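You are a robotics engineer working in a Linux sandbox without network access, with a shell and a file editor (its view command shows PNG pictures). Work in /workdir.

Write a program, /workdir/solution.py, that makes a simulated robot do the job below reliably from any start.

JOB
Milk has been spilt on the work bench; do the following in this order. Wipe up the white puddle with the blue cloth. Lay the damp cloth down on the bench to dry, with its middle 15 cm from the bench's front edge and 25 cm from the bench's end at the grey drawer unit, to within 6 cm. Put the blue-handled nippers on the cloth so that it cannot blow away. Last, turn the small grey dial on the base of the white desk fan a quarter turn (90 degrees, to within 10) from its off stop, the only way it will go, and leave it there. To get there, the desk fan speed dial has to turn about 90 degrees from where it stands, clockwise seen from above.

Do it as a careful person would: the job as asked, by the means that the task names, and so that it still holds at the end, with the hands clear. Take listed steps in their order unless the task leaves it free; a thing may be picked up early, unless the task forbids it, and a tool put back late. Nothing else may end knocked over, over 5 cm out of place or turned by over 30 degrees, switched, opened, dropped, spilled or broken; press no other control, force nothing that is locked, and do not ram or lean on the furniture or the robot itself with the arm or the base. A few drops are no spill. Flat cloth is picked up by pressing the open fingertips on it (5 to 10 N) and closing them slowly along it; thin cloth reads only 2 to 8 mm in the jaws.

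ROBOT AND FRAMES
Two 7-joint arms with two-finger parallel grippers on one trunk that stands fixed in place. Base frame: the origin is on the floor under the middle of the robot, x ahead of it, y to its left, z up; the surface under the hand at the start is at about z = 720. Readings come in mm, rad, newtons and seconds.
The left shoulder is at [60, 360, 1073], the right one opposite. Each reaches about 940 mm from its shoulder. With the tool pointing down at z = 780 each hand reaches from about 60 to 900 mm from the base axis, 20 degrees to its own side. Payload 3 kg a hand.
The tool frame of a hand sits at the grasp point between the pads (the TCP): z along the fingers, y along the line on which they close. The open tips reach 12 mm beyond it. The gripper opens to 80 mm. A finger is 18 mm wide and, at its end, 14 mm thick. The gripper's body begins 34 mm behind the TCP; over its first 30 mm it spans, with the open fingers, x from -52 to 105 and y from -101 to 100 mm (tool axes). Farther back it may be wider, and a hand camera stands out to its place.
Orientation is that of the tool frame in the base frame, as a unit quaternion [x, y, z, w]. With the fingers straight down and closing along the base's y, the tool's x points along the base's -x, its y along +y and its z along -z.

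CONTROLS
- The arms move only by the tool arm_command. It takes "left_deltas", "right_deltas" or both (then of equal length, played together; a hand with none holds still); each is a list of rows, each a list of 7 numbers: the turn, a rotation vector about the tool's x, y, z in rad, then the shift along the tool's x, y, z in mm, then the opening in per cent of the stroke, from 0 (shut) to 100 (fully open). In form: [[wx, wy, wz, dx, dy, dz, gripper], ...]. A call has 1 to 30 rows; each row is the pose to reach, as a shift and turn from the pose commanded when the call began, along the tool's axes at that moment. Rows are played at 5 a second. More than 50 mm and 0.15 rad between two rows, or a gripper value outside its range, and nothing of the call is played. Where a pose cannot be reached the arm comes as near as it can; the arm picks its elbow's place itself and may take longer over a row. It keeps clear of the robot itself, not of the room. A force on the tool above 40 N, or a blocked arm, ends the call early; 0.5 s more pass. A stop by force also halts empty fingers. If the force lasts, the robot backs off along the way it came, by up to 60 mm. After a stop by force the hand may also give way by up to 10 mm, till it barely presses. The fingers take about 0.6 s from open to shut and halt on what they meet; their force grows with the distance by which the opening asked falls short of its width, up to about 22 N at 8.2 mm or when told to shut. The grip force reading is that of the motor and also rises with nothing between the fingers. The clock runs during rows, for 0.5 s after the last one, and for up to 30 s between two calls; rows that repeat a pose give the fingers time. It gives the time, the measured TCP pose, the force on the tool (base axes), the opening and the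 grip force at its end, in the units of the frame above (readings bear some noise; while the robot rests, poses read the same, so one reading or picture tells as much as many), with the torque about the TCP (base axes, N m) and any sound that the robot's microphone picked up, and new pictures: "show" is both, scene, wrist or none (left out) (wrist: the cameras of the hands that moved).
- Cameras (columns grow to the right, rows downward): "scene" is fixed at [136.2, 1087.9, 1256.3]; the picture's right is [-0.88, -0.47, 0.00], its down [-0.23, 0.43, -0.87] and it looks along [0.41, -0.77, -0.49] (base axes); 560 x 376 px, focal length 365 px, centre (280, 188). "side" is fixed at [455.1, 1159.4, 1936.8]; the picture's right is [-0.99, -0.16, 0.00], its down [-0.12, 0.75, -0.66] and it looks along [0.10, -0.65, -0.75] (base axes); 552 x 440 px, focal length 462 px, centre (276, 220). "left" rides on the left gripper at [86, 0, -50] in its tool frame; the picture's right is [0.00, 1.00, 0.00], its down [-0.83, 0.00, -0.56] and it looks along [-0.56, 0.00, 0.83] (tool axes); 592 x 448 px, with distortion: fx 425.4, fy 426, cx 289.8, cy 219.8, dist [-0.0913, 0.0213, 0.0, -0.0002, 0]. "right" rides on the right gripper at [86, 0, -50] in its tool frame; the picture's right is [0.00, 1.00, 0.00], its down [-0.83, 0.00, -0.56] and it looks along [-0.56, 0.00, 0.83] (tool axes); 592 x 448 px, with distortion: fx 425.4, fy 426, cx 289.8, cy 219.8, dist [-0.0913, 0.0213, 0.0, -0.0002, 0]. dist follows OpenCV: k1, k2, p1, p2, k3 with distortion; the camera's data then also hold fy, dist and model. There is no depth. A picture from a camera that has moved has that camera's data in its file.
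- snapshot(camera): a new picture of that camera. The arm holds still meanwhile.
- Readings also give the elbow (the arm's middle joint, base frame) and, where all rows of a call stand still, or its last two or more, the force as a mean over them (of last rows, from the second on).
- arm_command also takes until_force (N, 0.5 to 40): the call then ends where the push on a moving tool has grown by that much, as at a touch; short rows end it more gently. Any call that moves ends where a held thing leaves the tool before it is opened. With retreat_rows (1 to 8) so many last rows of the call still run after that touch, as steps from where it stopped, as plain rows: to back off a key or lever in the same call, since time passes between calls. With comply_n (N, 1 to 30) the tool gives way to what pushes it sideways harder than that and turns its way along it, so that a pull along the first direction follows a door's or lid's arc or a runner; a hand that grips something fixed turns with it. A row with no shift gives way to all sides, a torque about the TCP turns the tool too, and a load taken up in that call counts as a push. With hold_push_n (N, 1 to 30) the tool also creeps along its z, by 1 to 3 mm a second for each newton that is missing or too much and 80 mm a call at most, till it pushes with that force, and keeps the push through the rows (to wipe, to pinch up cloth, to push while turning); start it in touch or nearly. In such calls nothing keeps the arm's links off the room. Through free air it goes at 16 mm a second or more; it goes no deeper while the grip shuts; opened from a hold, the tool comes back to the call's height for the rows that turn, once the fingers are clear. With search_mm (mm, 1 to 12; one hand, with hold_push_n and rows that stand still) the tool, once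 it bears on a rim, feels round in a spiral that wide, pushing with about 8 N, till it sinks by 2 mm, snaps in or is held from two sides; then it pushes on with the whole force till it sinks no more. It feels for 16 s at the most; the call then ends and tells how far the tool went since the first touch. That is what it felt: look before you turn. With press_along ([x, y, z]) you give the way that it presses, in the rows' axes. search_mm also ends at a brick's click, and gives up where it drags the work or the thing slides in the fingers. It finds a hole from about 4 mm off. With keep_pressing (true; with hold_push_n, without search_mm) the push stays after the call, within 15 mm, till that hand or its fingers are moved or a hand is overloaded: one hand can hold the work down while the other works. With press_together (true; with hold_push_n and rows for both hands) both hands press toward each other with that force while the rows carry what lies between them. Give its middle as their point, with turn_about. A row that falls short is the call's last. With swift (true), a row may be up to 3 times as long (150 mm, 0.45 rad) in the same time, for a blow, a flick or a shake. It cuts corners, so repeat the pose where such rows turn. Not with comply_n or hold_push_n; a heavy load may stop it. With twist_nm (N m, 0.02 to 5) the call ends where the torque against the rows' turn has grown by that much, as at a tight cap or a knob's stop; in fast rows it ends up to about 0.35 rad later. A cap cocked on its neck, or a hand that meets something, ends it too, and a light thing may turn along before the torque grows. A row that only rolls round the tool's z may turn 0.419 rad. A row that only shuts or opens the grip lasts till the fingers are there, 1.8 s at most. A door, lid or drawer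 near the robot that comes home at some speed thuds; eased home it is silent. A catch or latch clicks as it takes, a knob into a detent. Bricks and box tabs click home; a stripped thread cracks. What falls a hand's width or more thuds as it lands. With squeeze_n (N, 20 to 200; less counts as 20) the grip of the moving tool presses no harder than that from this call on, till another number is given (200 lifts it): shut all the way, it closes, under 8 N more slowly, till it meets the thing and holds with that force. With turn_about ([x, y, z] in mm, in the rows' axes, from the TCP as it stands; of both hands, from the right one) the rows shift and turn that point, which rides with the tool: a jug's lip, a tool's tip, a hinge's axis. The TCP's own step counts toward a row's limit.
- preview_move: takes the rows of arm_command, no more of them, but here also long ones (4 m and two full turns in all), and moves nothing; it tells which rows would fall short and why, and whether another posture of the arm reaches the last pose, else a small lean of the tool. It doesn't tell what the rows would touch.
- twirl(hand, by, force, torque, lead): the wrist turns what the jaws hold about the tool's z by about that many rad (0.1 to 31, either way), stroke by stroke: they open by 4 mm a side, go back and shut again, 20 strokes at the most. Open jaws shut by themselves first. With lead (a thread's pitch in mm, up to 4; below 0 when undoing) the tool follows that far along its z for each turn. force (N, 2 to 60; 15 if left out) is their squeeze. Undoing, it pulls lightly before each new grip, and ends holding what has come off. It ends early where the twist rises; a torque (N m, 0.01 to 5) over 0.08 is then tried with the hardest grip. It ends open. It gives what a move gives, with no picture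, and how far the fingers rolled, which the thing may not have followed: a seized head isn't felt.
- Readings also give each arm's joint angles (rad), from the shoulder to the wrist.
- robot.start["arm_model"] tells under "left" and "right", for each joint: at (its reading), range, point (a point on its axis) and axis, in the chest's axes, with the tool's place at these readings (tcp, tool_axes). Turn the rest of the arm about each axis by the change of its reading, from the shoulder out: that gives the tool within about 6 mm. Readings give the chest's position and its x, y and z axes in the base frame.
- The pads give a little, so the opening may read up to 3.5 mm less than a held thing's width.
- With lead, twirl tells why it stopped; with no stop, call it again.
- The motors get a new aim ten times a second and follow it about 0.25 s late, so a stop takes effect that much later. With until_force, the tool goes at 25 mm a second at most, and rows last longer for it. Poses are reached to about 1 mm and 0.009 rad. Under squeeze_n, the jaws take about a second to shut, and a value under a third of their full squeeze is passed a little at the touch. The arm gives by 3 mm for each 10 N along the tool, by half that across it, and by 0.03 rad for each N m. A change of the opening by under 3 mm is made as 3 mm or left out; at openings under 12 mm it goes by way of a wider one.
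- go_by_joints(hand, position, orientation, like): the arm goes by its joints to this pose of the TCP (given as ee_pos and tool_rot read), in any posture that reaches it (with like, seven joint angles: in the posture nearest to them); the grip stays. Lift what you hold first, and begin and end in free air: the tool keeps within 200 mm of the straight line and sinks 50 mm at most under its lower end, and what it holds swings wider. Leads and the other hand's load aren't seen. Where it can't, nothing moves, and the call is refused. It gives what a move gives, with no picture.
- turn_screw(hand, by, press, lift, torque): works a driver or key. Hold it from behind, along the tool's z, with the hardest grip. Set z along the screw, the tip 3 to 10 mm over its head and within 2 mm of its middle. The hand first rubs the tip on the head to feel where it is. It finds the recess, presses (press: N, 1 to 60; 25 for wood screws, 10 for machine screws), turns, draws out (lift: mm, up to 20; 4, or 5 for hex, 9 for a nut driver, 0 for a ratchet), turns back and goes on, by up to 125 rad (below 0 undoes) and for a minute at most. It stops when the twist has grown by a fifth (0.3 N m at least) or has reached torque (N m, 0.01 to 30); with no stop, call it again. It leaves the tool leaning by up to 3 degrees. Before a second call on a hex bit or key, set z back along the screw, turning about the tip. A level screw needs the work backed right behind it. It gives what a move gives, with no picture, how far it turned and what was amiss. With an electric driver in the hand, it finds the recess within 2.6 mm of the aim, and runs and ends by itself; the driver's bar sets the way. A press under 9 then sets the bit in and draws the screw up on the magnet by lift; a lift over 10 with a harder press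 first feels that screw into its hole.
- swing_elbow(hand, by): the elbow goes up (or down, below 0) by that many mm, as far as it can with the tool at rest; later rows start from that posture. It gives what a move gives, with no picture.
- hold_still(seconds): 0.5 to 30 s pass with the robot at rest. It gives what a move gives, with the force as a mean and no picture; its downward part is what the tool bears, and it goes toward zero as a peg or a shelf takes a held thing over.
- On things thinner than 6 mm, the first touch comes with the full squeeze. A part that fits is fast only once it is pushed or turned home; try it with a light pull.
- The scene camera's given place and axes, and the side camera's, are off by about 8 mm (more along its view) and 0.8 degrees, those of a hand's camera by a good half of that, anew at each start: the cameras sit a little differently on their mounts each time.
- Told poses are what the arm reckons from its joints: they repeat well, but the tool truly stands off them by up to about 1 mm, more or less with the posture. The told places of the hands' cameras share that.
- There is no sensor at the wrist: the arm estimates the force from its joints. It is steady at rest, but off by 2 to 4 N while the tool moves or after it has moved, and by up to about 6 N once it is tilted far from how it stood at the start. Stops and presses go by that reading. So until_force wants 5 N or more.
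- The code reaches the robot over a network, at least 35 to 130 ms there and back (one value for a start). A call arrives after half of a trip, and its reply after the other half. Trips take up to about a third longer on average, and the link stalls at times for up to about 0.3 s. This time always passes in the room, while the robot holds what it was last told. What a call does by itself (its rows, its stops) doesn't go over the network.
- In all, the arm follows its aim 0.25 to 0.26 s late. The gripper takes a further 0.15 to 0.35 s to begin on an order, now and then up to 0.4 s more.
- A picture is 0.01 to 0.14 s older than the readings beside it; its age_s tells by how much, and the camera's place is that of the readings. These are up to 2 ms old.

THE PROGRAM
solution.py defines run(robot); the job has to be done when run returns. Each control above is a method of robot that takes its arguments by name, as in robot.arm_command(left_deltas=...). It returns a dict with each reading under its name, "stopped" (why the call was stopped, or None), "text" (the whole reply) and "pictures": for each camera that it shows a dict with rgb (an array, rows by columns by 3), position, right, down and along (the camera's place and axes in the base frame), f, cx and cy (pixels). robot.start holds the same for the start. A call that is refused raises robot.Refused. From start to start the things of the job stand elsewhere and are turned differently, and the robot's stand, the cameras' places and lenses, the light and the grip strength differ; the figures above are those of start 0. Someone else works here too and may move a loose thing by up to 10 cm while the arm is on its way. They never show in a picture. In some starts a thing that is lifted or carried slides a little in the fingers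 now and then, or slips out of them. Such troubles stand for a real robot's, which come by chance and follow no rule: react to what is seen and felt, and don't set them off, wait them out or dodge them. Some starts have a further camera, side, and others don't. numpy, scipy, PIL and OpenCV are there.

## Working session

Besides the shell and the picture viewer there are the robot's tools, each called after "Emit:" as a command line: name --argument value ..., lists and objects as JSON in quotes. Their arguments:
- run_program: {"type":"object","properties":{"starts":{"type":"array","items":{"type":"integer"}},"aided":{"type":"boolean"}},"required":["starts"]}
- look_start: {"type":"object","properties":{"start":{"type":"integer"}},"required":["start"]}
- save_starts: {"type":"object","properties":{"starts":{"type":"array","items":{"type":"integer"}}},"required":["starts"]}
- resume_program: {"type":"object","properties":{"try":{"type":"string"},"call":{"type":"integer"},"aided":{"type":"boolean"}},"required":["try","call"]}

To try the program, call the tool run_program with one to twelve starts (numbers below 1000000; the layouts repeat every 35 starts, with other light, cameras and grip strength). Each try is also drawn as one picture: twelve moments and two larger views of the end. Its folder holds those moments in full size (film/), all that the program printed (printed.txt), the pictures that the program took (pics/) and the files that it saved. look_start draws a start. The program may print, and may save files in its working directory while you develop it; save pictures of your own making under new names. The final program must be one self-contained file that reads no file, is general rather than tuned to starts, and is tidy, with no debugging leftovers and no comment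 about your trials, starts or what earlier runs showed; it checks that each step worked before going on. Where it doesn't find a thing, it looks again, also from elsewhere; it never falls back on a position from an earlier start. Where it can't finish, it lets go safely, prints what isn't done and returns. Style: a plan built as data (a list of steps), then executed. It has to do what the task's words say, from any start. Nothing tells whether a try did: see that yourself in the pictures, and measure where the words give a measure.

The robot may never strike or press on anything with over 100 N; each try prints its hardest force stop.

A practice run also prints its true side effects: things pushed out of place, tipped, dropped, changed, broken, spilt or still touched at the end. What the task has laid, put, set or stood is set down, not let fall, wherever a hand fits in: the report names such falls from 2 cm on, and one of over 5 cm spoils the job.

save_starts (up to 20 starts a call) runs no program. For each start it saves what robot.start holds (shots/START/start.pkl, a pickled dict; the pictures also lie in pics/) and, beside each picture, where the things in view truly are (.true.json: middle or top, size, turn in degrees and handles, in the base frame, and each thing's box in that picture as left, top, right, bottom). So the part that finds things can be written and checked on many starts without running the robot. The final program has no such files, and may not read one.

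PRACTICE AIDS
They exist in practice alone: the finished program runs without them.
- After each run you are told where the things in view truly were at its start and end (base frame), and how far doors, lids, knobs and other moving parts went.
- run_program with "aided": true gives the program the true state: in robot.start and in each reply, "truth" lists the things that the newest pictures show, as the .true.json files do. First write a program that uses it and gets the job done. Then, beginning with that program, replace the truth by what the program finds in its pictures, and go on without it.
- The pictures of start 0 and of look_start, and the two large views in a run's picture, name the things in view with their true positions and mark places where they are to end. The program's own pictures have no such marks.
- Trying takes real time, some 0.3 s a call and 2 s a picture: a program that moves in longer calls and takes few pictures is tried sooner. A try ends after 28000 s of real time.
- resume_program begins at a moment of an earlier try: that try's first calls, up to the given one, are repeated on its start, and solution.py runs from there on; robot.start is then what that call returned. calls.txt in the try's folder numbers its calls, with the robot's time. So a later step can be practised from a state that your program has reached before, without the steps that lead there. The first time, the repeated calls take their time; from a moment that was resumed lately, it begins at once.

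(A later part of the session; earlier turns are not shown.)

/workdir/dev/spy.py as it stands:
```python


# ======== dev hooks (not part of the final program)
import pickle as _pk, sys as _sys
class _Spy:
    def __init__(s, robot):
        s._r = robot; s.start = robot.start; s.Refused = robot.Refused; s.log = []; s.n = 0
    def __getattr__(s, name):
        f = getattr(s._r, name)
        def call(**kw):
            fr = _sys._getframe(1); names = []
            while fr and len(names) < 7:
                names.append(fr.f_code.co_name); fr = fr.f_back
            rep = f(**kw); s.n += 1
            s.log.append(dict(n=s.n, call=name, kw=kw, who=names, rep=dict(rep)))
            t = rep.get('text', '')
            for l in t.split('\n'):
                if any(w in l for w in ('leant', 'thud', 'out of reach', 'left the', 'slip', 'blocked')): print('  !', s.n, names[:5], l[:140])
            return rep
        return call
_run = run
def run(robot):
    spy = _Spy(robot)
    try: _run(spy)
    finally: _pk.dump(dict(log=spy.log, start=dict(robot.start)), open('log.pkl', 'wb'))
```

```bash
cd /workdir && ls && ls src dev && wc -l src/*.py && cat dev/build.sh && cat src/a_head.py src/b_view.py
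```

```text
dev
pics
runs
shots
solution.py
src
start0
view
dev:
build.sh
clear.py
e1.py
e2.py
e3.py
e4.py
e5.py
e6.py
e7.py
e8.py
geo.py
kin.py
lib0.py
mont.py
mounts.pkl
off.py
pk.py
spy.py
sub.py
table.py
trace.py
wrist.py

src:
a_head.py
b_view.py
c_find.py
d_room.py
e_arm.py
f_job.py
g_plan.py
   88 src/a_head.py
  160 src/b_view.py
  243 src/c_find.py
   67 src/d_room.py
  152 src/e_arm.py
  333 src/f_job.py
   45 src/g_plan.py
 1088 total
#!/bin/bash
cd /workdir; cat src/[a-z]_*.py > solution.py
[ "$1" = final ] || cat dev/spy.py >> solution.py
python3 -c "import ast;ast.parse(open('solution.py').read())" && wc -l solution.py
"""Wipe up the milk, lay the cloth out to dry, weigh it down with the nippers, turn the fan's dial.

Lengths are in mm and angles in degrees. A hand's pose is (x, y, z, yaw, lean): with no yaw and no
lean the fingers point down and close along the base's y; a positive lean tips them away from the
hand's camera.
"""
from collections import namedtuple
from itertools import product

import cv2
import numpy as np
from scipy import ndimage, optimize, spatial
from scipy.spatial.transform import Rotation

TOP = 720.0                                  # height of the bench top
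TRAVEL = TOP + 260                           # a height at which the hands pass over what stands on it
TIP = 12.0                                   # how far the fingertips reach beyond the tool point
CAMERA = np.array([86.0, 0.0, -50.0])        # the hand camera's place in the tool frame
CAMERA_PITCH = 34.0                          # its angle to the fingers
SHOULDER = {"left": np.array([60.0, 360.0]), "right": np.array([60.0, -360.0])}
WRIST_MIDDLE = {"left": -45.0, "right": 45.0}    # the middle of a hand's yaw range, from the arm's direction
EASY_POSTURE = [0.0, -0.5, 0.0, 2.6, 0.0, 1.0, 0.0]

DRYING_PLACE = (150.0, 250.0)                # from the bench's front edge and from its end
DIAL_TURN = 90.0                             # clockwise seen from above


class Failure(Exception):
    """A step cannot be finished."""


def unit(angle):
    return np.array([np.cos(np.radians(angle)), np.sin(np.radians(angle))])


def bearing(vector):
    return float(np.degrees(np.arctan2(vector[1], vector[0])))


def wrap(angle, about=0.0):
    return (angle - about + 180.0) % 360.0 - 180.0 + about


def quarter_turned(angle, about):
    """The angle plus as many quarter turns as bring it nearest to another."""
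    return (angle - about + 45.0) % 90.0 - 45.0 + about


def norm(vector):
    return float(np.linalg.norm(vector))


def turned(points, angle):
    """Points of the plane, turned about the origin."""
    return np.asarray(points, float) @ np.array([unit(angle), unit(angle + 90)])


def at_height(points, z):
    points = np.asarray(points, float)
    return np.concatenate([points, np.full(points.shape[:-1] + (1,), float(z))], -1)


def tool_axes(yaw, lean):
    return Rotation.from_euler("ZY", [yaw, -lean], degrees=True).as_matrix() * [-1.0, 1.0, -1.0]


def lattice(*steps):
    return np.array(list(product(*steps)), float)


def disc(diameter):
    size = int(diameter) | 1
    return cv2.getStructuringElement(cv2.MORPH_ELLIPSE, (size, size))


def grown(mask, diameter):
    return cv2.dilate(mask.astype(np.uint8), disc(diameter)) > 0


def opened(mask, diameter):
    return cv2.morphologyEx(mask.astype(np.uint8), cv2.MORPH_OPEN, disc(diameter)) > 0


def blobs(mask, least=1):
    """The connected parts of a mask with at least so many cells, largest first."""
    count, labels, stats, _ = cv2.connectedComponentsWithStats(mask.astype(np.uint8))
    order = sorted(range(1, count), key=lambda k: -stats[k, cv2.CC_STAT_AREA])
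    return [labels == k for k in order if stats[k, cv2.CC_STAT_AREA] >= least]


# ---------------------------------------------------------------- pictures

class Mount:
    """What has been learnt about one hand camera: its colour cast and how it sits on the hand."""

    def __init__(self):
        self.cast = None
        self.shift = np.zeros(3)
        self.tilt = np.zeros(3)


class View:
    """A hand camera's picture, with the means to relate it to the room."""

    def __init__(self, picture, mount, gap):
        self.picture, self.mount = picture, mount
        self.told_axes = np.array([picture[key] for key in ("right", "down", "along")], float)
        self.told_origin = np.array(picture["position"], float)
        self.lens = np.array([[picture["f"], 0, picture["cx"] - 0.5],
                              [0, picture.get("fy", picture["f"]), picture["cy"] - 0.5], [0, 0, 1]])
        self.dist = np.array(picture.get("dist", np.zeros(5)), float)
        rgb = cv2.GaussianBlur(np.asarray(picture["rgb"], np.float32), (0, 0), 0.7)
        logs = np.log(rgb + 6)
        chroma = logs[..., :2] - logs[..., 1:]
        if mount.cast is None:
            warm = (chroma[..., 0] > 0.08) & (chroma[..., 1] > 0.18)
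            mount.cast = np.median(chroma[warm], axis=0) - [0.19, 0.29] if warm.mean() > 0.1 else None
        chroma = chroma - (0 if mount.cast is None else mount.cast)
        self.layers = np.dstack([chroma, rgb.mean(2), self.clear_of_fingers(gap)]).astype(np.float32)

    def frame(self):
        axes = Rotation.from_rotvec(self.mount.tilt).as_matrix() @ self.told_axes
        return self.told_origin + self.mount.shift @ self.told_axes, axes

    def pixels_of(self, local):
        depth = np.maximum(local[..., 2], 1e-3)
        x, y = local[..., 0] / depth, local[..., 1] / depth
        k1, k2, p1, p2, k3 = self.dist
        r = np.minimum(x * x + y * y, 4.0)
        gain = 1 + r * (k1 + r * (k2 + r * k3))
        u = x * gain + 2 * p1 * x * y + p2 * (r + 2 * x * x)
        v = y * gain + 2 * p2 * x * y + p1 * (r + 2 * y * y)
        pixels = np.stack([u * self.lens[0, 0] + self.lens[0, 2], v * self.lens[1, 1] + self.lens[1, 2]], -1)
        return np.clip(pixels, -2000, 2000).astype(np.float32)

    def project(self, points):
        origin, axes = self.frame()
        return self.pixels_of((np.asarray(points, float) - origin) @ axes.T)

    def rays(self, pixels):
        flat = cv2.undistortPoints(np.asarray(pixels, float).reshape(-1, 1, 2), self.lens, self.dist)
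        return at_height(flat.reshape(-1, 2), 1)

    def land(self, rays, z=TOP):
        """Where rays, given in the camera's axes, meet a level plane."""
        origin, axes = self.frame()
        ways = rays @ axes
        return origin[:2] + ways[:, :2] * ((z - origin[2]) / ways[:, 2:])

    def clear_of_fingers(self, gap):
        clear = np.ones(self.picture["rgb"].shape[:2], np.float32)
        s, c = np.sin(np.radians(CAMERA_PITCH)), np.cos(np.radians(CAMERA_PITCH))
        axes = np.array([[0, 1, 0], [-c, 0, -s], [-s, 0, c]])
        for side in (-1, 1):
            finger = lattice((-18, 17), (side * (gap / 2 - 9), side * (gap / 2 + 38)), (-34, 19))
            outline = cv2.convexHull(self.pixels_of((finger - CAMERA) @ axes.T).astype(np.int32))
            cv2.fillConvexPoly(clear, outline, 0)
        return clear

    def sample(self, points):
        """The picture's layers at a two-dimensional array of points of the room."""
        return cv2.remap(self.layers, self.project(points), None, cv2.INTER_LINEAR)

    def colours_at(self, spots, z):
        return Colours(self.sample(at_height(spots, z)[None])[0])


class Colours:
    """The layers of a picture, sorted into the colours that matter on this bench."""

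    def __init__(self, layers):
        self.layers = layers
        red, green, self.light, clear = np.moveaxis(layers, -1, 0)
        self.warmth = red + green
        self.seen = clear > 0.99
        self.wood = self.seen & (self.warmth > 0.24) & (red > 0.06)
        self.blue = self.seen & (self.warmth < -0.3) & (green < -0.14)
        self.grey = self.seen & (np.abs(self.warmth) < 0.2) & (np.abs(red) < 0.12)


class Map(Colours):
    """A picture laid onto a square of a level plane, as if seen from straight above."""

    def __init__(self, view, middle, reach, cell=2.0, z=TOP, turn=0.0):
        steps = np.arange(-reach, reach + cell / 2, cell)
        self.cell = cell
        self.xy = middle + turned(np.stack(np.meshgrid(steps, steps, indexing="ij"), -1), turn)
        super().__init__(view.sample(at_height(self.xy, z)))

    def area(self, mask):
        return mask.sum() * self.cell ** 2

    def cut_off(self, mask):
        """Whether a part of the map runs on into what the picture doesn't show."""
        return bool((np.pad(grown(mask, 7), 1, mode="edge") & ~np.pad(self.seen, 1)).any())


def whole_map(view, cell=2.0, z=TOP):
    return Map(view, view.land(np.array([[0, 0, 1.0]]), z)[0], 440, cell, z)


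def grain_matches(first, second, middle, reach):
    """Pairs of rays of two views that meet on the same spot of the wood's grain."""
    half, slack = 22, 20
    maps = [Map(view, middle, reach, 1.0) for view in (first, second)]
    grains = []
    for flat in maps:
        logs = np.log(flat.light + 6)
        grains.append(cv2.GaussianBlur(logs, (0, 0), 1.2) - cv2.GaussianBlur(logs, (0, 0), 8))
    bare = cv2.erode((maps[0].wood & maps[1].wood).astype(np.uint8), np.ones((2 * half + 13,) * 2, np.uint8))
    wide = half + slack
    spots = []
    for i in range(wide, len(bare) - wide, 24):
        for j in range(wide, len(bare) - wide, 24):
            if not bare[i, j]:
                continue
            score = cv2.matchTemplate(grains[1][i - wide:i + wide + 1, j - wide:j + wide + 1],
                                      grains[0][i - half:i + half + 1, j - half:j + half + 1],
                                      cv2.TM_CCOEFF_NORMED)
            a, b = np.unravel_index(score.argmax(), score.shape)
            if score[a, b] > 0.7 and 0 < a < 2 * slack and 0 < b < 2 * slack:
                peaks = np.array([score[a - 1:a + 2, b], score[a, b - 1:b + 2]], float)
                fine = (peaks[:, 0] - peaks[:, 2]) / (2 * (peaks @ [1, -2, 1]) - 1e-9)
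                spots.append([maps[0].xy[i, j], maps[0].xy[i, j] + [a - slack, b - slack] + fine])
    spots = np.reshape(spots, (-1, 2, 2))
    rays = []
    for k, view in enumerate((first, second)):
        origin, axes = view.frame()
        rays.append((at_height(spots[:, k], TOP) - origin) @ axes.T)
    return rays


def calibrate(views, middle):
    """Find how the camera sits on the hand, so that views from several sides agree on the wood."""
    mount = views[0].mount
    spread = np.array([4.0, 4.0, 8.0, 0.008, 0.008, 0.008])
    pairs = [(a, b, *grain_matches(a, b, middle, 340)) for k, a in enumerate(views) for b in views[:k]]
    if sum(len(pair[2]) for pair in pairs) < 30:
        return

    def misfit(guess):
        mount.shift, mount.tilt = np.split(guess * spread, 2)
        gaps = [(a.land(first) - b.land(second)).ravel() for a, b, first, second in pairs]
        return np.concatenate(gaps + [guess])

    rough = optimize.least_squares(misfit, np.zeros(6), loss="soft_l1").x
    fine = optimize.least_squares(misfit, rough, loss="cauchy", f_scale=1.5).x
    mount.shift, mount.tilt = np.split(fine * spread, 2)
```

```bash
cd /workdir && cat src/c_find.py src/d_room.py
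```

```text
# ---------------------------------------------------------------- finding things

class Bench:
    """The corner where the front edge meets the end at the drawer unit."""

    def __init__(self, corner, heading):
        self.corner, self.heading = corner, heading

    def place(self, from_front, from_end):
        return self.corner + turned(np.stack([from_front, from_end], -1), self.heading)

    def measure(self, points):
        """How far points lie from the front edge and from the end."""
        return turned(np.asarray(points) - self.corner, -self.heading)


def straight_edge(top, seen, xy):
    """The line along which the top begins, going down the columns of a map: a point and a direction."""
    first = top.argmax(0)
    columns = [j for j in np.flatnonzero(top.any(0)) if first[j] > 4 and seen[first[j] - 4, j]]
    if len(columns) < 60:
        return None
    points = (xy[first[columns], columns] + xy[first[columns] - 1, columns]) / 2
    best = np.zeros(len(points), bool)
    for k in range(0, len(points) - 40, 5):
        way = points[k + 40] - points[k]
        near = np.abs((points - points[k]) @ unit(bearing(way) + 90)) < 3
        best = near if near.sum() > best.sum() else best
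    if best.sum() < 60:
        return None
    line = cv2.fitLine(points[best].astype(np.float32), cv2.DIST_L2, 0, 0.01, 0.01).ravel().astype(float)
    return line[2:], line[:2]


def find_bench(view):
    flat = whole_map(view)
    tops = blobs(opened(flat.wood, 7), 10000)
    if not tops:
        return None
    front = straight_edge(tops[0], flat.seen, flat.xy)
    end = straight_edge(tops[0].T, flat.seen.T, flat.xy.transpose(1, 0, 2))
    if front is None or end is None or abs(front[1] @ end[1]) > 0.1:
        return None
    along = np.linalg.solve(np.array([front[1], -end[1]]).T, end[0] - front[0])[0]
    return Bench(front[0] + along * front[1], bearing(front[1] * np.sign(front[1][1])) - 90)


class Patch:
    """Something flat on the bench, as the points that it covers."""

    def __init__(self, flat, mask):
        self.points = flat.xy[mask]
        self.middle = self.points.mean(0)
        self.area = flat.area(mask)
        self.whole = not flat.cut_off(mask)

    def span(self, way):
        along = self.points @ way
        return np.percentile(along, 0.3), np.percentile(along, 99.7)

    def side_facing(self, heading):
        """The direction in which the side faces that comes nearest to a heading."""
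        return quarter_turned(cv2.minAreaRect(self.points.astype(np.float32))[2], heading)

    def depth_of(self, points):
        """How far inside the outline the outermost of some points lies."""
        outline = cv2.convexHull(self.points.astype(np.float32))
        return min(cv2.pointPolygonTest(outline, tuple(map(float, point)), True) for point in points)


def find_cloth(view):
    flat = whole_map(view, z=TOP + 4)
    parts = blobs(opened(ndimage.binary_fill_holes(flat.blue), 9), 1500)
    return Patch(flat, ndimage.binary_fill_holes(parts[0])) if parts else None


def find_milk(view, bench, least):
    """The white patches of at least so many square mm that lie flat on the light wood, largest first."""
    flat = whole_map(view, z=TOP + 1)
    if not flat.wood.any():
        return []
    wood_light = np.percentile(flat.light[flat.wood], 70)
    white = flat.grey & (flat.light > 0.9 * wood_light) & (bench.measure(flat.xy) > 5).all(-1)
    found = []
    for part in blobs(opened(white, 3), least / flat.cell ** 2):
        rim = grown(part, 11) & ~grown(part, 5) & flat.seen
        on_wood = (flat.wood & (flat.light > 0.6 * wood_light)) | flat.blue
        if rim.any() and on_wood[rim].mean() > 0.85 and np.median(flat.light[part]) > wood_light:
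            found.append(Patch(flat, part))
    return found


def both_sides(*parts):
    """Points on one side of an axis, together with their mirror images."""
    half = np.concatenate(parts).astype(float)
    return np.concatenate([half, half[::-1] * [1, -1]])


class Nippers:
    """The nippers as they lie: the rivet's place and the direction from it to the handles."""

    HANDLE = np.array([[20, 10.5], [28, 14.3], [35, 17], [43, 19], [50, 20.5], [58, 21], [65, 21], [72, 20.7], [79, 20]])
    HANDLES = both_sides(HANDLE + [0, 2], HANDLE - [0, 2])
    BESIDE_HANDLES = both_sides(HANDLE[1:] + [0, 8.5], HANDLE[1:] - [0, 8.5], [[87, 18], [87, 20], [87, 22]])
    STEEL = both_sides([[-2, 0], [7, 0], [3, 3], [8, 4], [13, 6], [-4, 9.5], [-9, 11], [-14, 8]])
    BESIDE_STEEL = both_sides([[26, 0], [-23, 3], [-22, 10], [-16, 17], [-8, 18], [4, 14], [11, 15]])
    OUTLINE = np.array([[-18, 11], [-9, 14], [20, 16], [50, 25], [83, 25]], float)
    MIDDLE = 32.0

    def __init__(self, rivet, heading):
        self.rivet, self.heading = np.array(rivet, float), float(heading)
        self.middle = self.station(self.MIDDLE)
        self.whole = False

    def at(self, points):
        return self.rivet + turned(points, self.heading)

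    def station(self, along):
        return self.at([along, 0])

    def body(self):
        """Points that fill the outline."""
        grid = np.mgrid[-18:84:4, -24:25:4].reshape(2, -1).T.astype(float)
        half = np.interp(grid[:, 0], *self.OUTLINE.T)
        return self.at(grid[np.abs(grid[:, 1]) <= half])


def find_nippers(view, near=None):
    """Match the nippers' shape, blue handles on a steel head, to the picture."""
    flat = whole_map(view, 1.5, TOP + 7) if near is None else Map(view, near, 170, 1.0, TOP + 7)
    if not flat.blue.any():
        return None
    bright = flat.light > 0.35 * np.percentile(flat.light[flat.seen], 70)
    steel = flat.grey & bright
    cloth = grown(opened(ndimage.binary_fill_holes(flat.blue), 24 / flat.cell), 7 / flat.cell)
    lighter = flat.light > 1.08 * cv2.medianBlur(flat.light.astype(np.uint8), int(36 / flat.cell) | 1) + 0.5
    grips = flat.blue & (lighter | ~cloth)
    blue, grey = (cv2.GaussianBlur(mask.astype(np.float32), (0, 0), 1.5 / flat.cell) for mask in (grips, steel))

    def mean_of(field, points, rivets, heading):
        cells = ((rivets[:, None] + turned(points, heading) - flat.xy[0, 0]) / flat.cell).astype(np.float32)
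        return cv2.remap(field, cells[..., ::-1].copy(), None, cv2.INTER_LINEAR).mean(1)

    def score(rivets, heading):
        handles = mean_of(blue, Nippers.HANDLES, rivets, heading)
        head = mean_of(grey, Nippers.STEEL, rivets, heading) - mean_of(grey, Nippers.BESIDE_STEEL, rivets, heading)
        return handles * (head + 1 - mean_of(blue, Nippers.BESIDE_HANDLES, rivets, heading)) + handles - 1

    rivets = flat.xy[::2, ::2][(grown(steel, 5) & grown(grips, 54 / flat.cell))[::2, ::2]][:30000]
    if not len(rivets):
        return None
    scores = np.array([score(rivets, heading) for heading in range(0, 360, 5)])
    turn, k = np.unravel_index(scores.argmax(), scores.shape)
    guess = np.array([*rivets[k], 5.0 * turn])
    fit = optimize.minimize(lambda p: -score(p[None, :2], p[2])[0], guess, method="Nelder-Mead",
                            options={"initial_simplex": guess + 2 * np.eye(4, 3), "xatol": 0.1})
    found = Nippers(fit.x[:2], wrap(fit.x[2]))
    found.score = -fit.fun
    found.whole = -fit.fun > 1.0 and view.colours_at(found.body(), TOP + 7).seen.mean() > 0.95
    return found if -fit.fun > 0.4 else None


class Fan:
    """The fan's place: its dial's axis, and the direction from there to the stem."""

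    SEAT, KNOB, RIDGE = TOP + 36, TOP + 50, TOP + 61.5   # heights: under the knob, its top, its ridge's top

    def __init__(self, dial, heading):
        self.dial, self.heading = np.array(dial, float), float(heading)

    def cage(self):
        """Points on the cage, which juts out over the dial."""
        depth, angle = lattice(np.sin(np.radians(np.arange(-90, 91, 6))), np.arange(0, 360, 5)).T
        side, up = 134 * np.cbrt(1 - np.abs(depth) ** 3) * unit(angle)
        front = lattice([-1], np.arange(-72, 73, 12), np.arange(-72, 73, 12))
        depth, side, up = np.concatenate([np.column_stack([depth, side, up]), front]).T
        return np.column_stack([self.dial + turned(np.column_stack([35 + 50 * depth, side]), self.heading), TOP + 265 + up])


def ring_mean(field, cell, inner, outer):
    radius = np.hypot(*np.mgrid[-outer:outer + 0.1:cell, -outer:outer + 0.1:cell])
    kernel = ((radius >= inner) & (radius <= outer)).astype(np.float32)
    return cv2.filter2D(field.astype(np.float32), -1, kernel / kernel.sum())


def find_fan(views, middle):
    """A small dark grey knob in a wide white surround, at the same place from all sides."""
    votes = 0
    for view in views:
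        flat = Map(view, middle, 400, 2.0, Fan.KNOB - 4)
        logs = np.log(flat.light + 6)
        contrast = ring_mean(logs, 2, 24, 32) - ring_mean(logs, 2, 0, 12)
        plain = ring_mean(logs, 2, 24, 32) ** 2 + 0.04 > ring_mean(logs ** 2, 2, 24, 32)
        votes = votes + np.clip(contrast, 0, 0.8) * plain * (ring_mean(flat.grey, 2, 0, 40) > 0.9)
    if votes.max() < 0.55:
        return None
    dial, _ = fit_dial(views, flat.xy[np.unravel_index(votes.argmax(), votes.shape)])
    headings = np.arange(-180, 180)
    middles = dial + 70 * unit(headings).T
    fit = 0
    for view in views:
        inside, outside = (Colours(view.sample(at_height(middles[:, None] + radius * unit(np.arange(0, 360, 4)).T, TOP + 8)))
                           for radius in (101, 110))
        fit = fit + (inside.grey & outside.wood).sum(1)
    return Fan(dial, headings[ndimage.gaussian_filter1d(fit.astype(float), 3, mode="wrap").argmax()])


def fit_dial(views, guess):
    """Match the dark outline of the knob and its ridge; gives the axis and where the ridge's white mark points."""
    circle = unit(np.arange(0, 360, 15)).T
    knob = np.concatenate([at_height(15.4 * circle, Fan.SEAT), at_height(14.6 * circle, Fan.KNOB)])
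    ridge = lattice((-14, 14), (-4.6, 4.6), (Fan.KNOB, Fan.RIDGE))
    mark = lattice((5, 14.5), (-1.6, 1.6), (Fan.RIDGE, Fan.RIDGE + 1))
    half, zoom = 48, 4
    crops = []
    for view in views:
        middle = view.project([*guess, Fan.KNOB])
        patch = cv2.getRectSubPix(np.log(view.layers[..., 2] + 6), (2 * half + 1,) * 2, tuple(map(float, middle)))
        if view.colours_at(guess + 20 * circle, Fan.KNOB).seen.all():
            edges = cv2.Laplacian(cv2.GaussianBlur(patch, (0, 0), 1.2), cv2.CV_32F)
            crops.append((view, middle - half, cv2.resize(edges, None, fx=zoom, fy=zoom, interpolation=cv2.INTER_CUBIC)))

    def misfit(p):
        total = 0.0
        for view, origin, edges in crops:
            mask = np.zeros(edges.shape, np.uint8)
            for solid, dark in ((knob, 1), (ridge, 1), (mark, 0)):
                corners = np.column_stack([p[:2] + turned(solid[:, :2], p[2]), solid[:, 2]])
                pixels = (view.project(corners) - origin + 0.5) * zoom - 0.5
                cv2.fillConvexPoly(mask, cv2.convexHull(np.round(pixels * 16).astype(np.int32)), dark, shift=4)
            total -= float(edges[mask > 0].sum())
        return total

    def refined(start):
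        return optimize.minimize(misfit, start, method="Nelder-Mead",
                                 options={"initial_simplex": start + np.eye(4, 3) * [2, 2, 6], "xatol": 0.1, "fatol": 1}).x

    best = np.array([*guess, 0.0])
    for _ in range(2):
        best = refined(min((np.array([*best[:2], angle]) for angle in range(0, 360, 10)), key=misfit))
    return best[:2], wrap(best[2])


# ---------------------------------------------------------------- free space

def find_clutter(first, second, bench):
    """Points on what stands on the bench, from two views that were taken side by side."""
    origin = first.frame()[0]
    baseline = (second.frame()[0] - origin)[:2]
    middle = first.land(np.array([[0, 0, 1.0]]))[0]
    maps = [Map(view, middle, 380, 1.0, TOP, bearing(baseline) - 90) for view in (first, second)]
    images = [np.clip(np.dstack([128 + 60 * flat.layers[..., :2], 80 * np.log(flat.light + 12) - 200]), 0, 255)
              for flat in maps]
    matcher = cv2.StereoSGBM_create(-4, 32, 5, P1=600, P2=2400, disp12MaxDiff=1, preFilterCap=31, uniquenessRatio=10,
                                    speckleWindowSize=90, speckleRange=1, mode=cv2.STEREO_SGBM_MODE_HH)
    shift = matcher.compute(*(image.astype(np.uint8) for image in images)) / 16.0
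    flat = maps[0]
    matched = (shift > -4) & flat.seen & maps[1].seen
    solid = opened(flat.seen & ~flat.wood, 5)
    bare = matched & ~grown(solid, 25)
    plane = at_height(flat.xy - middle, 1)
    shift -= plane @ np.linalg.lstsq(plane[bare], np.clip(shift[bare], -2, 2), rcond=None)[0]
    share = np.where(matched, shift, 0) / (norm(baseline) + np.abs(shift))
    heights = np.maximum(share * (origin[2] - TOP), 8)
    standing = solid | (grown(solid, 9) & (heights > 16))
    points = np.dstack([flat.xy + (origin[:2] - flat.xy) * share[..., None], TOP + heights])[standing]
    points = points[(bench.measure(points[:, :2]) > 10).all(1)]
    points = points[np.argsort(-points[:, 2])]
    return points[np.unique(points[:, :2] // 4, axis=0, return_index=True)[1]]


def hand_shape(opening, load=0.0):
    """Boxes in the tool frame that hold the hand and all above it, and what juts out between the fingers."""
    boxes = [[(-9, 9), (-opening / 2 - 14, opening / 2 + 14), TIP],
             [(-11, 11), (-opening / 2 - 28, opening / 2 + 28), -8],
             [(-24, 24), (-101, 101), -34],
             [(-54, 0), (-20, 20), -46],
             [(0, 111), (-18, 18), -49],
             [(-50, 50), (-95, 50), -110],
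             [(-load, load), (-22, 22), TIP + 4 if load else TIP]]
    return np.array([[[x[0], y[0], -500], [x[1], y[1], z]] for x, y, z in boxes])


class Room:
    """What the hands have to keep clear of: the clutter, the fan and the furniture beyond the bench's end."""

    AMPLE = 25.0

    def __init__(self, clutter, bench, fan):
        beyond = lattice(np.arange(100, 700, 12), [-100], TOP + np.arange(0, 190, 12))
        beyond[:, :2] = bench.corner + turned(beyond[:, :2], bench.heading)
        self.clutter = clutter
        self.fixed = np.concatenate([fan.cage(), beyond])

    def leave_out(self, nippers):
        away = spatial.cKDTree(nippers.body()).query(self.clutter[:, :2])[0]
        self.clutter = self.clutter[(away > 9) | (self.clutter[:, 2] > TOP + 22)]

    def clearance(self, poses, shape):
        points = np.concatenate([self.clutter, self.fixed])
        least = self.AMPLE
        for pose in poses:
            near = points[np.linalg.norm(points[:, :2] - pose[:2], axis=1) < 180]
            local = ((near - pose[:3]) @ tool_axes(*pose[3:]))[:, None]
            outside = np.maximum(shape[:, 0] - local, local - shape[:, 1])
            gaps = np.linalg.norm(np.maximum(outside, 0), axis=2) + np.minimum(outside.max(2), 0)
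            least = gaps.min(initial=least)
        return least
```

```bash
cd /workdir && cat src/e_arm.py src/g_plan.py
```

```text
# ---------------------------------------------------------------- moving

def pose_at(xy, z, yaw, lean=0.0):
    return np.array([xy[0], xy[1], z, yaw, lean], float)


def raised(pose, by):
    return pose + [0, 0, by, 0, 0]


def camera_pose(xy, height, yaw, pitch):
    """The pose that holds the camera over a spot, looking so far ahead of straight down."""
    lean = pitch - CAMERA_PITCH
    return np.array([*(np.array([*xy, TOP + height]) - tool_axes(yaw, lean) @ CAMERA), yaw, lean])


def between(poses, step, turn):
    """Poses along the straight lines through the given ones, without the first."""
    path = []
    for start, end in zip(poses, poses[1:]):
        change = end - start
        count = max(1, int(np.ceil(max(norm(change[:3]) / step, norm(change[3:]) / turn))))
        path += [start + change * k / count for k in range(1, count + 1)]
    return path


class Arm:
    def __init__(self, robot, readings, name):
        self.robot, self.readings, self.name = robot, readings, name
        self.shoulder = SHOULDER[name]
        self.side = np.sign(self.shoulder[1])
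        self.mount = Mount()
        self.opening = 80.0
        self.yaw = 0.0
        self.way_out = []

    def reading(self, key):
        return np.array(self.readings[f"{self.name}_{key}"], float)

    @property
    def gap(self):
        return float(self.reading("finger_gap"))

    @property
    def axes(self):
        return Rotation.from_quat(self.reading("tool_rot")).as_matrix()

    @property
    def pose(self):
        axes = self.axes
        yaw = wrap(bearing(axes[:, 1]) - 90, self.yaw)
        return np.array([*self.reading("ee_pos"), yaw, np.degrees(np.arcsin(axes[:2, 2] @ unit(yaw)))])

    def rows(self, path):
        origin, axes = self.reading("ee_pos"), self.axes
        return [[float(value) for value in (*Rotation.from_matrix(axes.T @ tool_axes(*pose[3:])).as_rotvec(),
                                            *((pose[:3] - origin) @ axes), self.opening / 0.8)] for pose in path]

    def play(self, rows, **options):
        reply = self.robot.arm_command(**{f"{self.name}_deltas": rows}, **options)
        self.readings.update(reply)
        return reply["stopped"]

    def follow(self, poses, step=40.0, turn=7.0, **options):
        """Go through the poses; gives the reason if the arm was stopped on the way."""
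        path = between([self.pose, *poses], step, turn)
        for first in range(0, len(path), 30):
            part = path[first:first + 30]
            stopped = self.play(self.rows(part), **options)
            self.yaw = part[len(part) // 2][3]
            self.yaw = self.pose[3]
            if stopped:
                return stopped
            if norm((self.pose - part[-1])[:2]) > 12 or norm((self.pose - part[-1])[3:]) > 5:
                return "the arm fell short"
        return None

    def go(self, *poses, **options):
        stopped = self.follow(poses, **options)
        if stopped:
            raise Failure(stopped)

    def reaches(self, poses):
        rows = self.rows(between([self.pose, *poses], 400, 60))
        try:
            return "short" not in self.robot.preview_move(**{f"{self.name}_deltas": rows})["text"]
        except self.robot.Refused:
            return False

    def yaw_for(self, yaw, spots, period=360.0):
        """Of the yaws that differ by whole periods, the one that suits the wrist best over these spots."""
        easiest = np.mean([bearing(spot - self.shoulder) for spot in spots]) + WRIST_MIDDLE[self.name]
        return (yaw - easiest + period / 2) % period - period / 2 + easiest

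    def way_over(self, pose):
        """Turn high up where the hand is, go across, and come straight down."""
        here = self.pose
        return [pose_at(here, max(here[2], TRAVEL), *pose[3:]), pose_at(pose, TRAVEL, *pose[3:]), pose]

    def touch_down(self, highest):
        """Sink until something bears the hand, and give that height; a touch above the highest is tried again."""
        for _ in range(3):
            stopped = self.follow([pose_at(self.pose, TOP + TIP - 6, *self.pose[3:])], step=3, until_force=6)
            if not stopped or self.pose[2] < highest:
                break
        return self.pose[2]

    def set_opening(self, opening, pace=80.0, wait=2):
        """Move the fingers by so many mm a row."""
        count = max(1, int(np.ceil(abs(opening - self.gap) / pace)))
        openings = [*np.linspace(self.gap, opening, count + 1)[1:]] + [opening] * wait
        self.opening = opening
        self.play([[0.0] * 6 + [float(np.clip(value / 0.8, 0, 100))] for value in openings[-30:]])

    def withdraw(self):
        """Leave the work by the way that was noted on coming in, then go straight up."""
        while self.way_out:
            self.go(self.way_out[0], step=15)
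            del self.way_out[0]
        if self.pose[2] < TRAVEL - 80:
            self.go(raised(self.pose, 40), step=15)
            self.opening = 80.0
            self.go(pose_at(self.pose, TRAVEL, *self.pose[3:]))

    def rest(self):
        self.withdraw()
        pose = pose_at(self.shoulder + [300, 170 * self.side], TOP + 350, 0)
        if norm(self.pose - pose) > 10:
            self.go(pose_at(self.pose, max(self.pose[2], TRAVEL), *self.pose[3:]), pose)
        if np.abs(self.reading("joint angles")[[2, 4]]).max() > 0.6:
            try:
                self.readings.update(self.robot.go_by_joints(hand=self.name, position=pose[:3].tolist(),
                                                             orientation=[0, 1, 0, 0], like=EASY_POSTURE))
            except self.robot.Refused:
                pass

    def view(self):
        return View(self.robot.snapshot(camera=self.name)["pictures"][self.name], self.mount, self.gap)

    def view_from(self, xy, height, yaw, pitch):
        self.withdraw()
        self.opening = 80.0
        self.go(camera_pose(xy, height, yaw, pitch))
        return self.view()

    def look_at(self, spot, height=400.0):
        """A view of a spot from the shoulder's side, with the spot well clear of the fingers."""
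        yaw = bearing(spot - self.shoulder)
        back = max(np.clip(norm(spot - self.shoulder) - 280, 0, 190), norm(spot - self.shoulder) - 560)
        return self.view_from(spot - back * unit(yaw), height, yaw, np.degrees(np.arctan2(back, height)) + 5)


# ---------------------------------------------------------------- the plan

Step = namedtuple("Step", "name is_done action tries")

PLAN = [
    Step("look over the bench", is_surveyed, survey, 3),
    Step("clear the cloth's way to the puddle", lane_is_clear, park_nippers, 6),
    Step("wipe up the milk", milk_is_gone, wipe, 5),
    Step("clear the cloth's way to the drying place", lane_is_clear, park_nippers, 6),
    Step("lay the cloth out to dry", cloth_is_laid, lay_cloth, 5),
    Step("put the nippers on the cloth", nippers_hold_cloth, weigh_down_cloth, 7),
    Step("turn the fan's dial", dial_is_turned, turn_dial, 4),
    Step("see that the nippers still hold the cloth", nippers_hold_cloth, weigh_down_cloth, 3),
]


def carry_out(job, step, errors):
    """Look, and act till the step is seen to be done or its tries are used up."""
    for tries_left in range(step.tries, -1, -1):
        try:
            if step.is_done(job):
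                return True
            if tries_left:
                step.action(job)
        except errors as error:
            print(f"{step.name}: {error}")
    return False


def run(robot):
    job = Job(robot)
    errors = (Failure, robot.Refused)
    for number, step in enumerate(PLAN):
        if not carry_out(job, step, errors):
            print("Not done:", "; ".join(step.name for step in PLAN[number:]))
            break
    else:
        print("All done.")
    for arm in job.arms.values():
        try:
            arm.rest()
        except errors as error:
            print(f"The {arm.name} hand could not go back: {error}")
```

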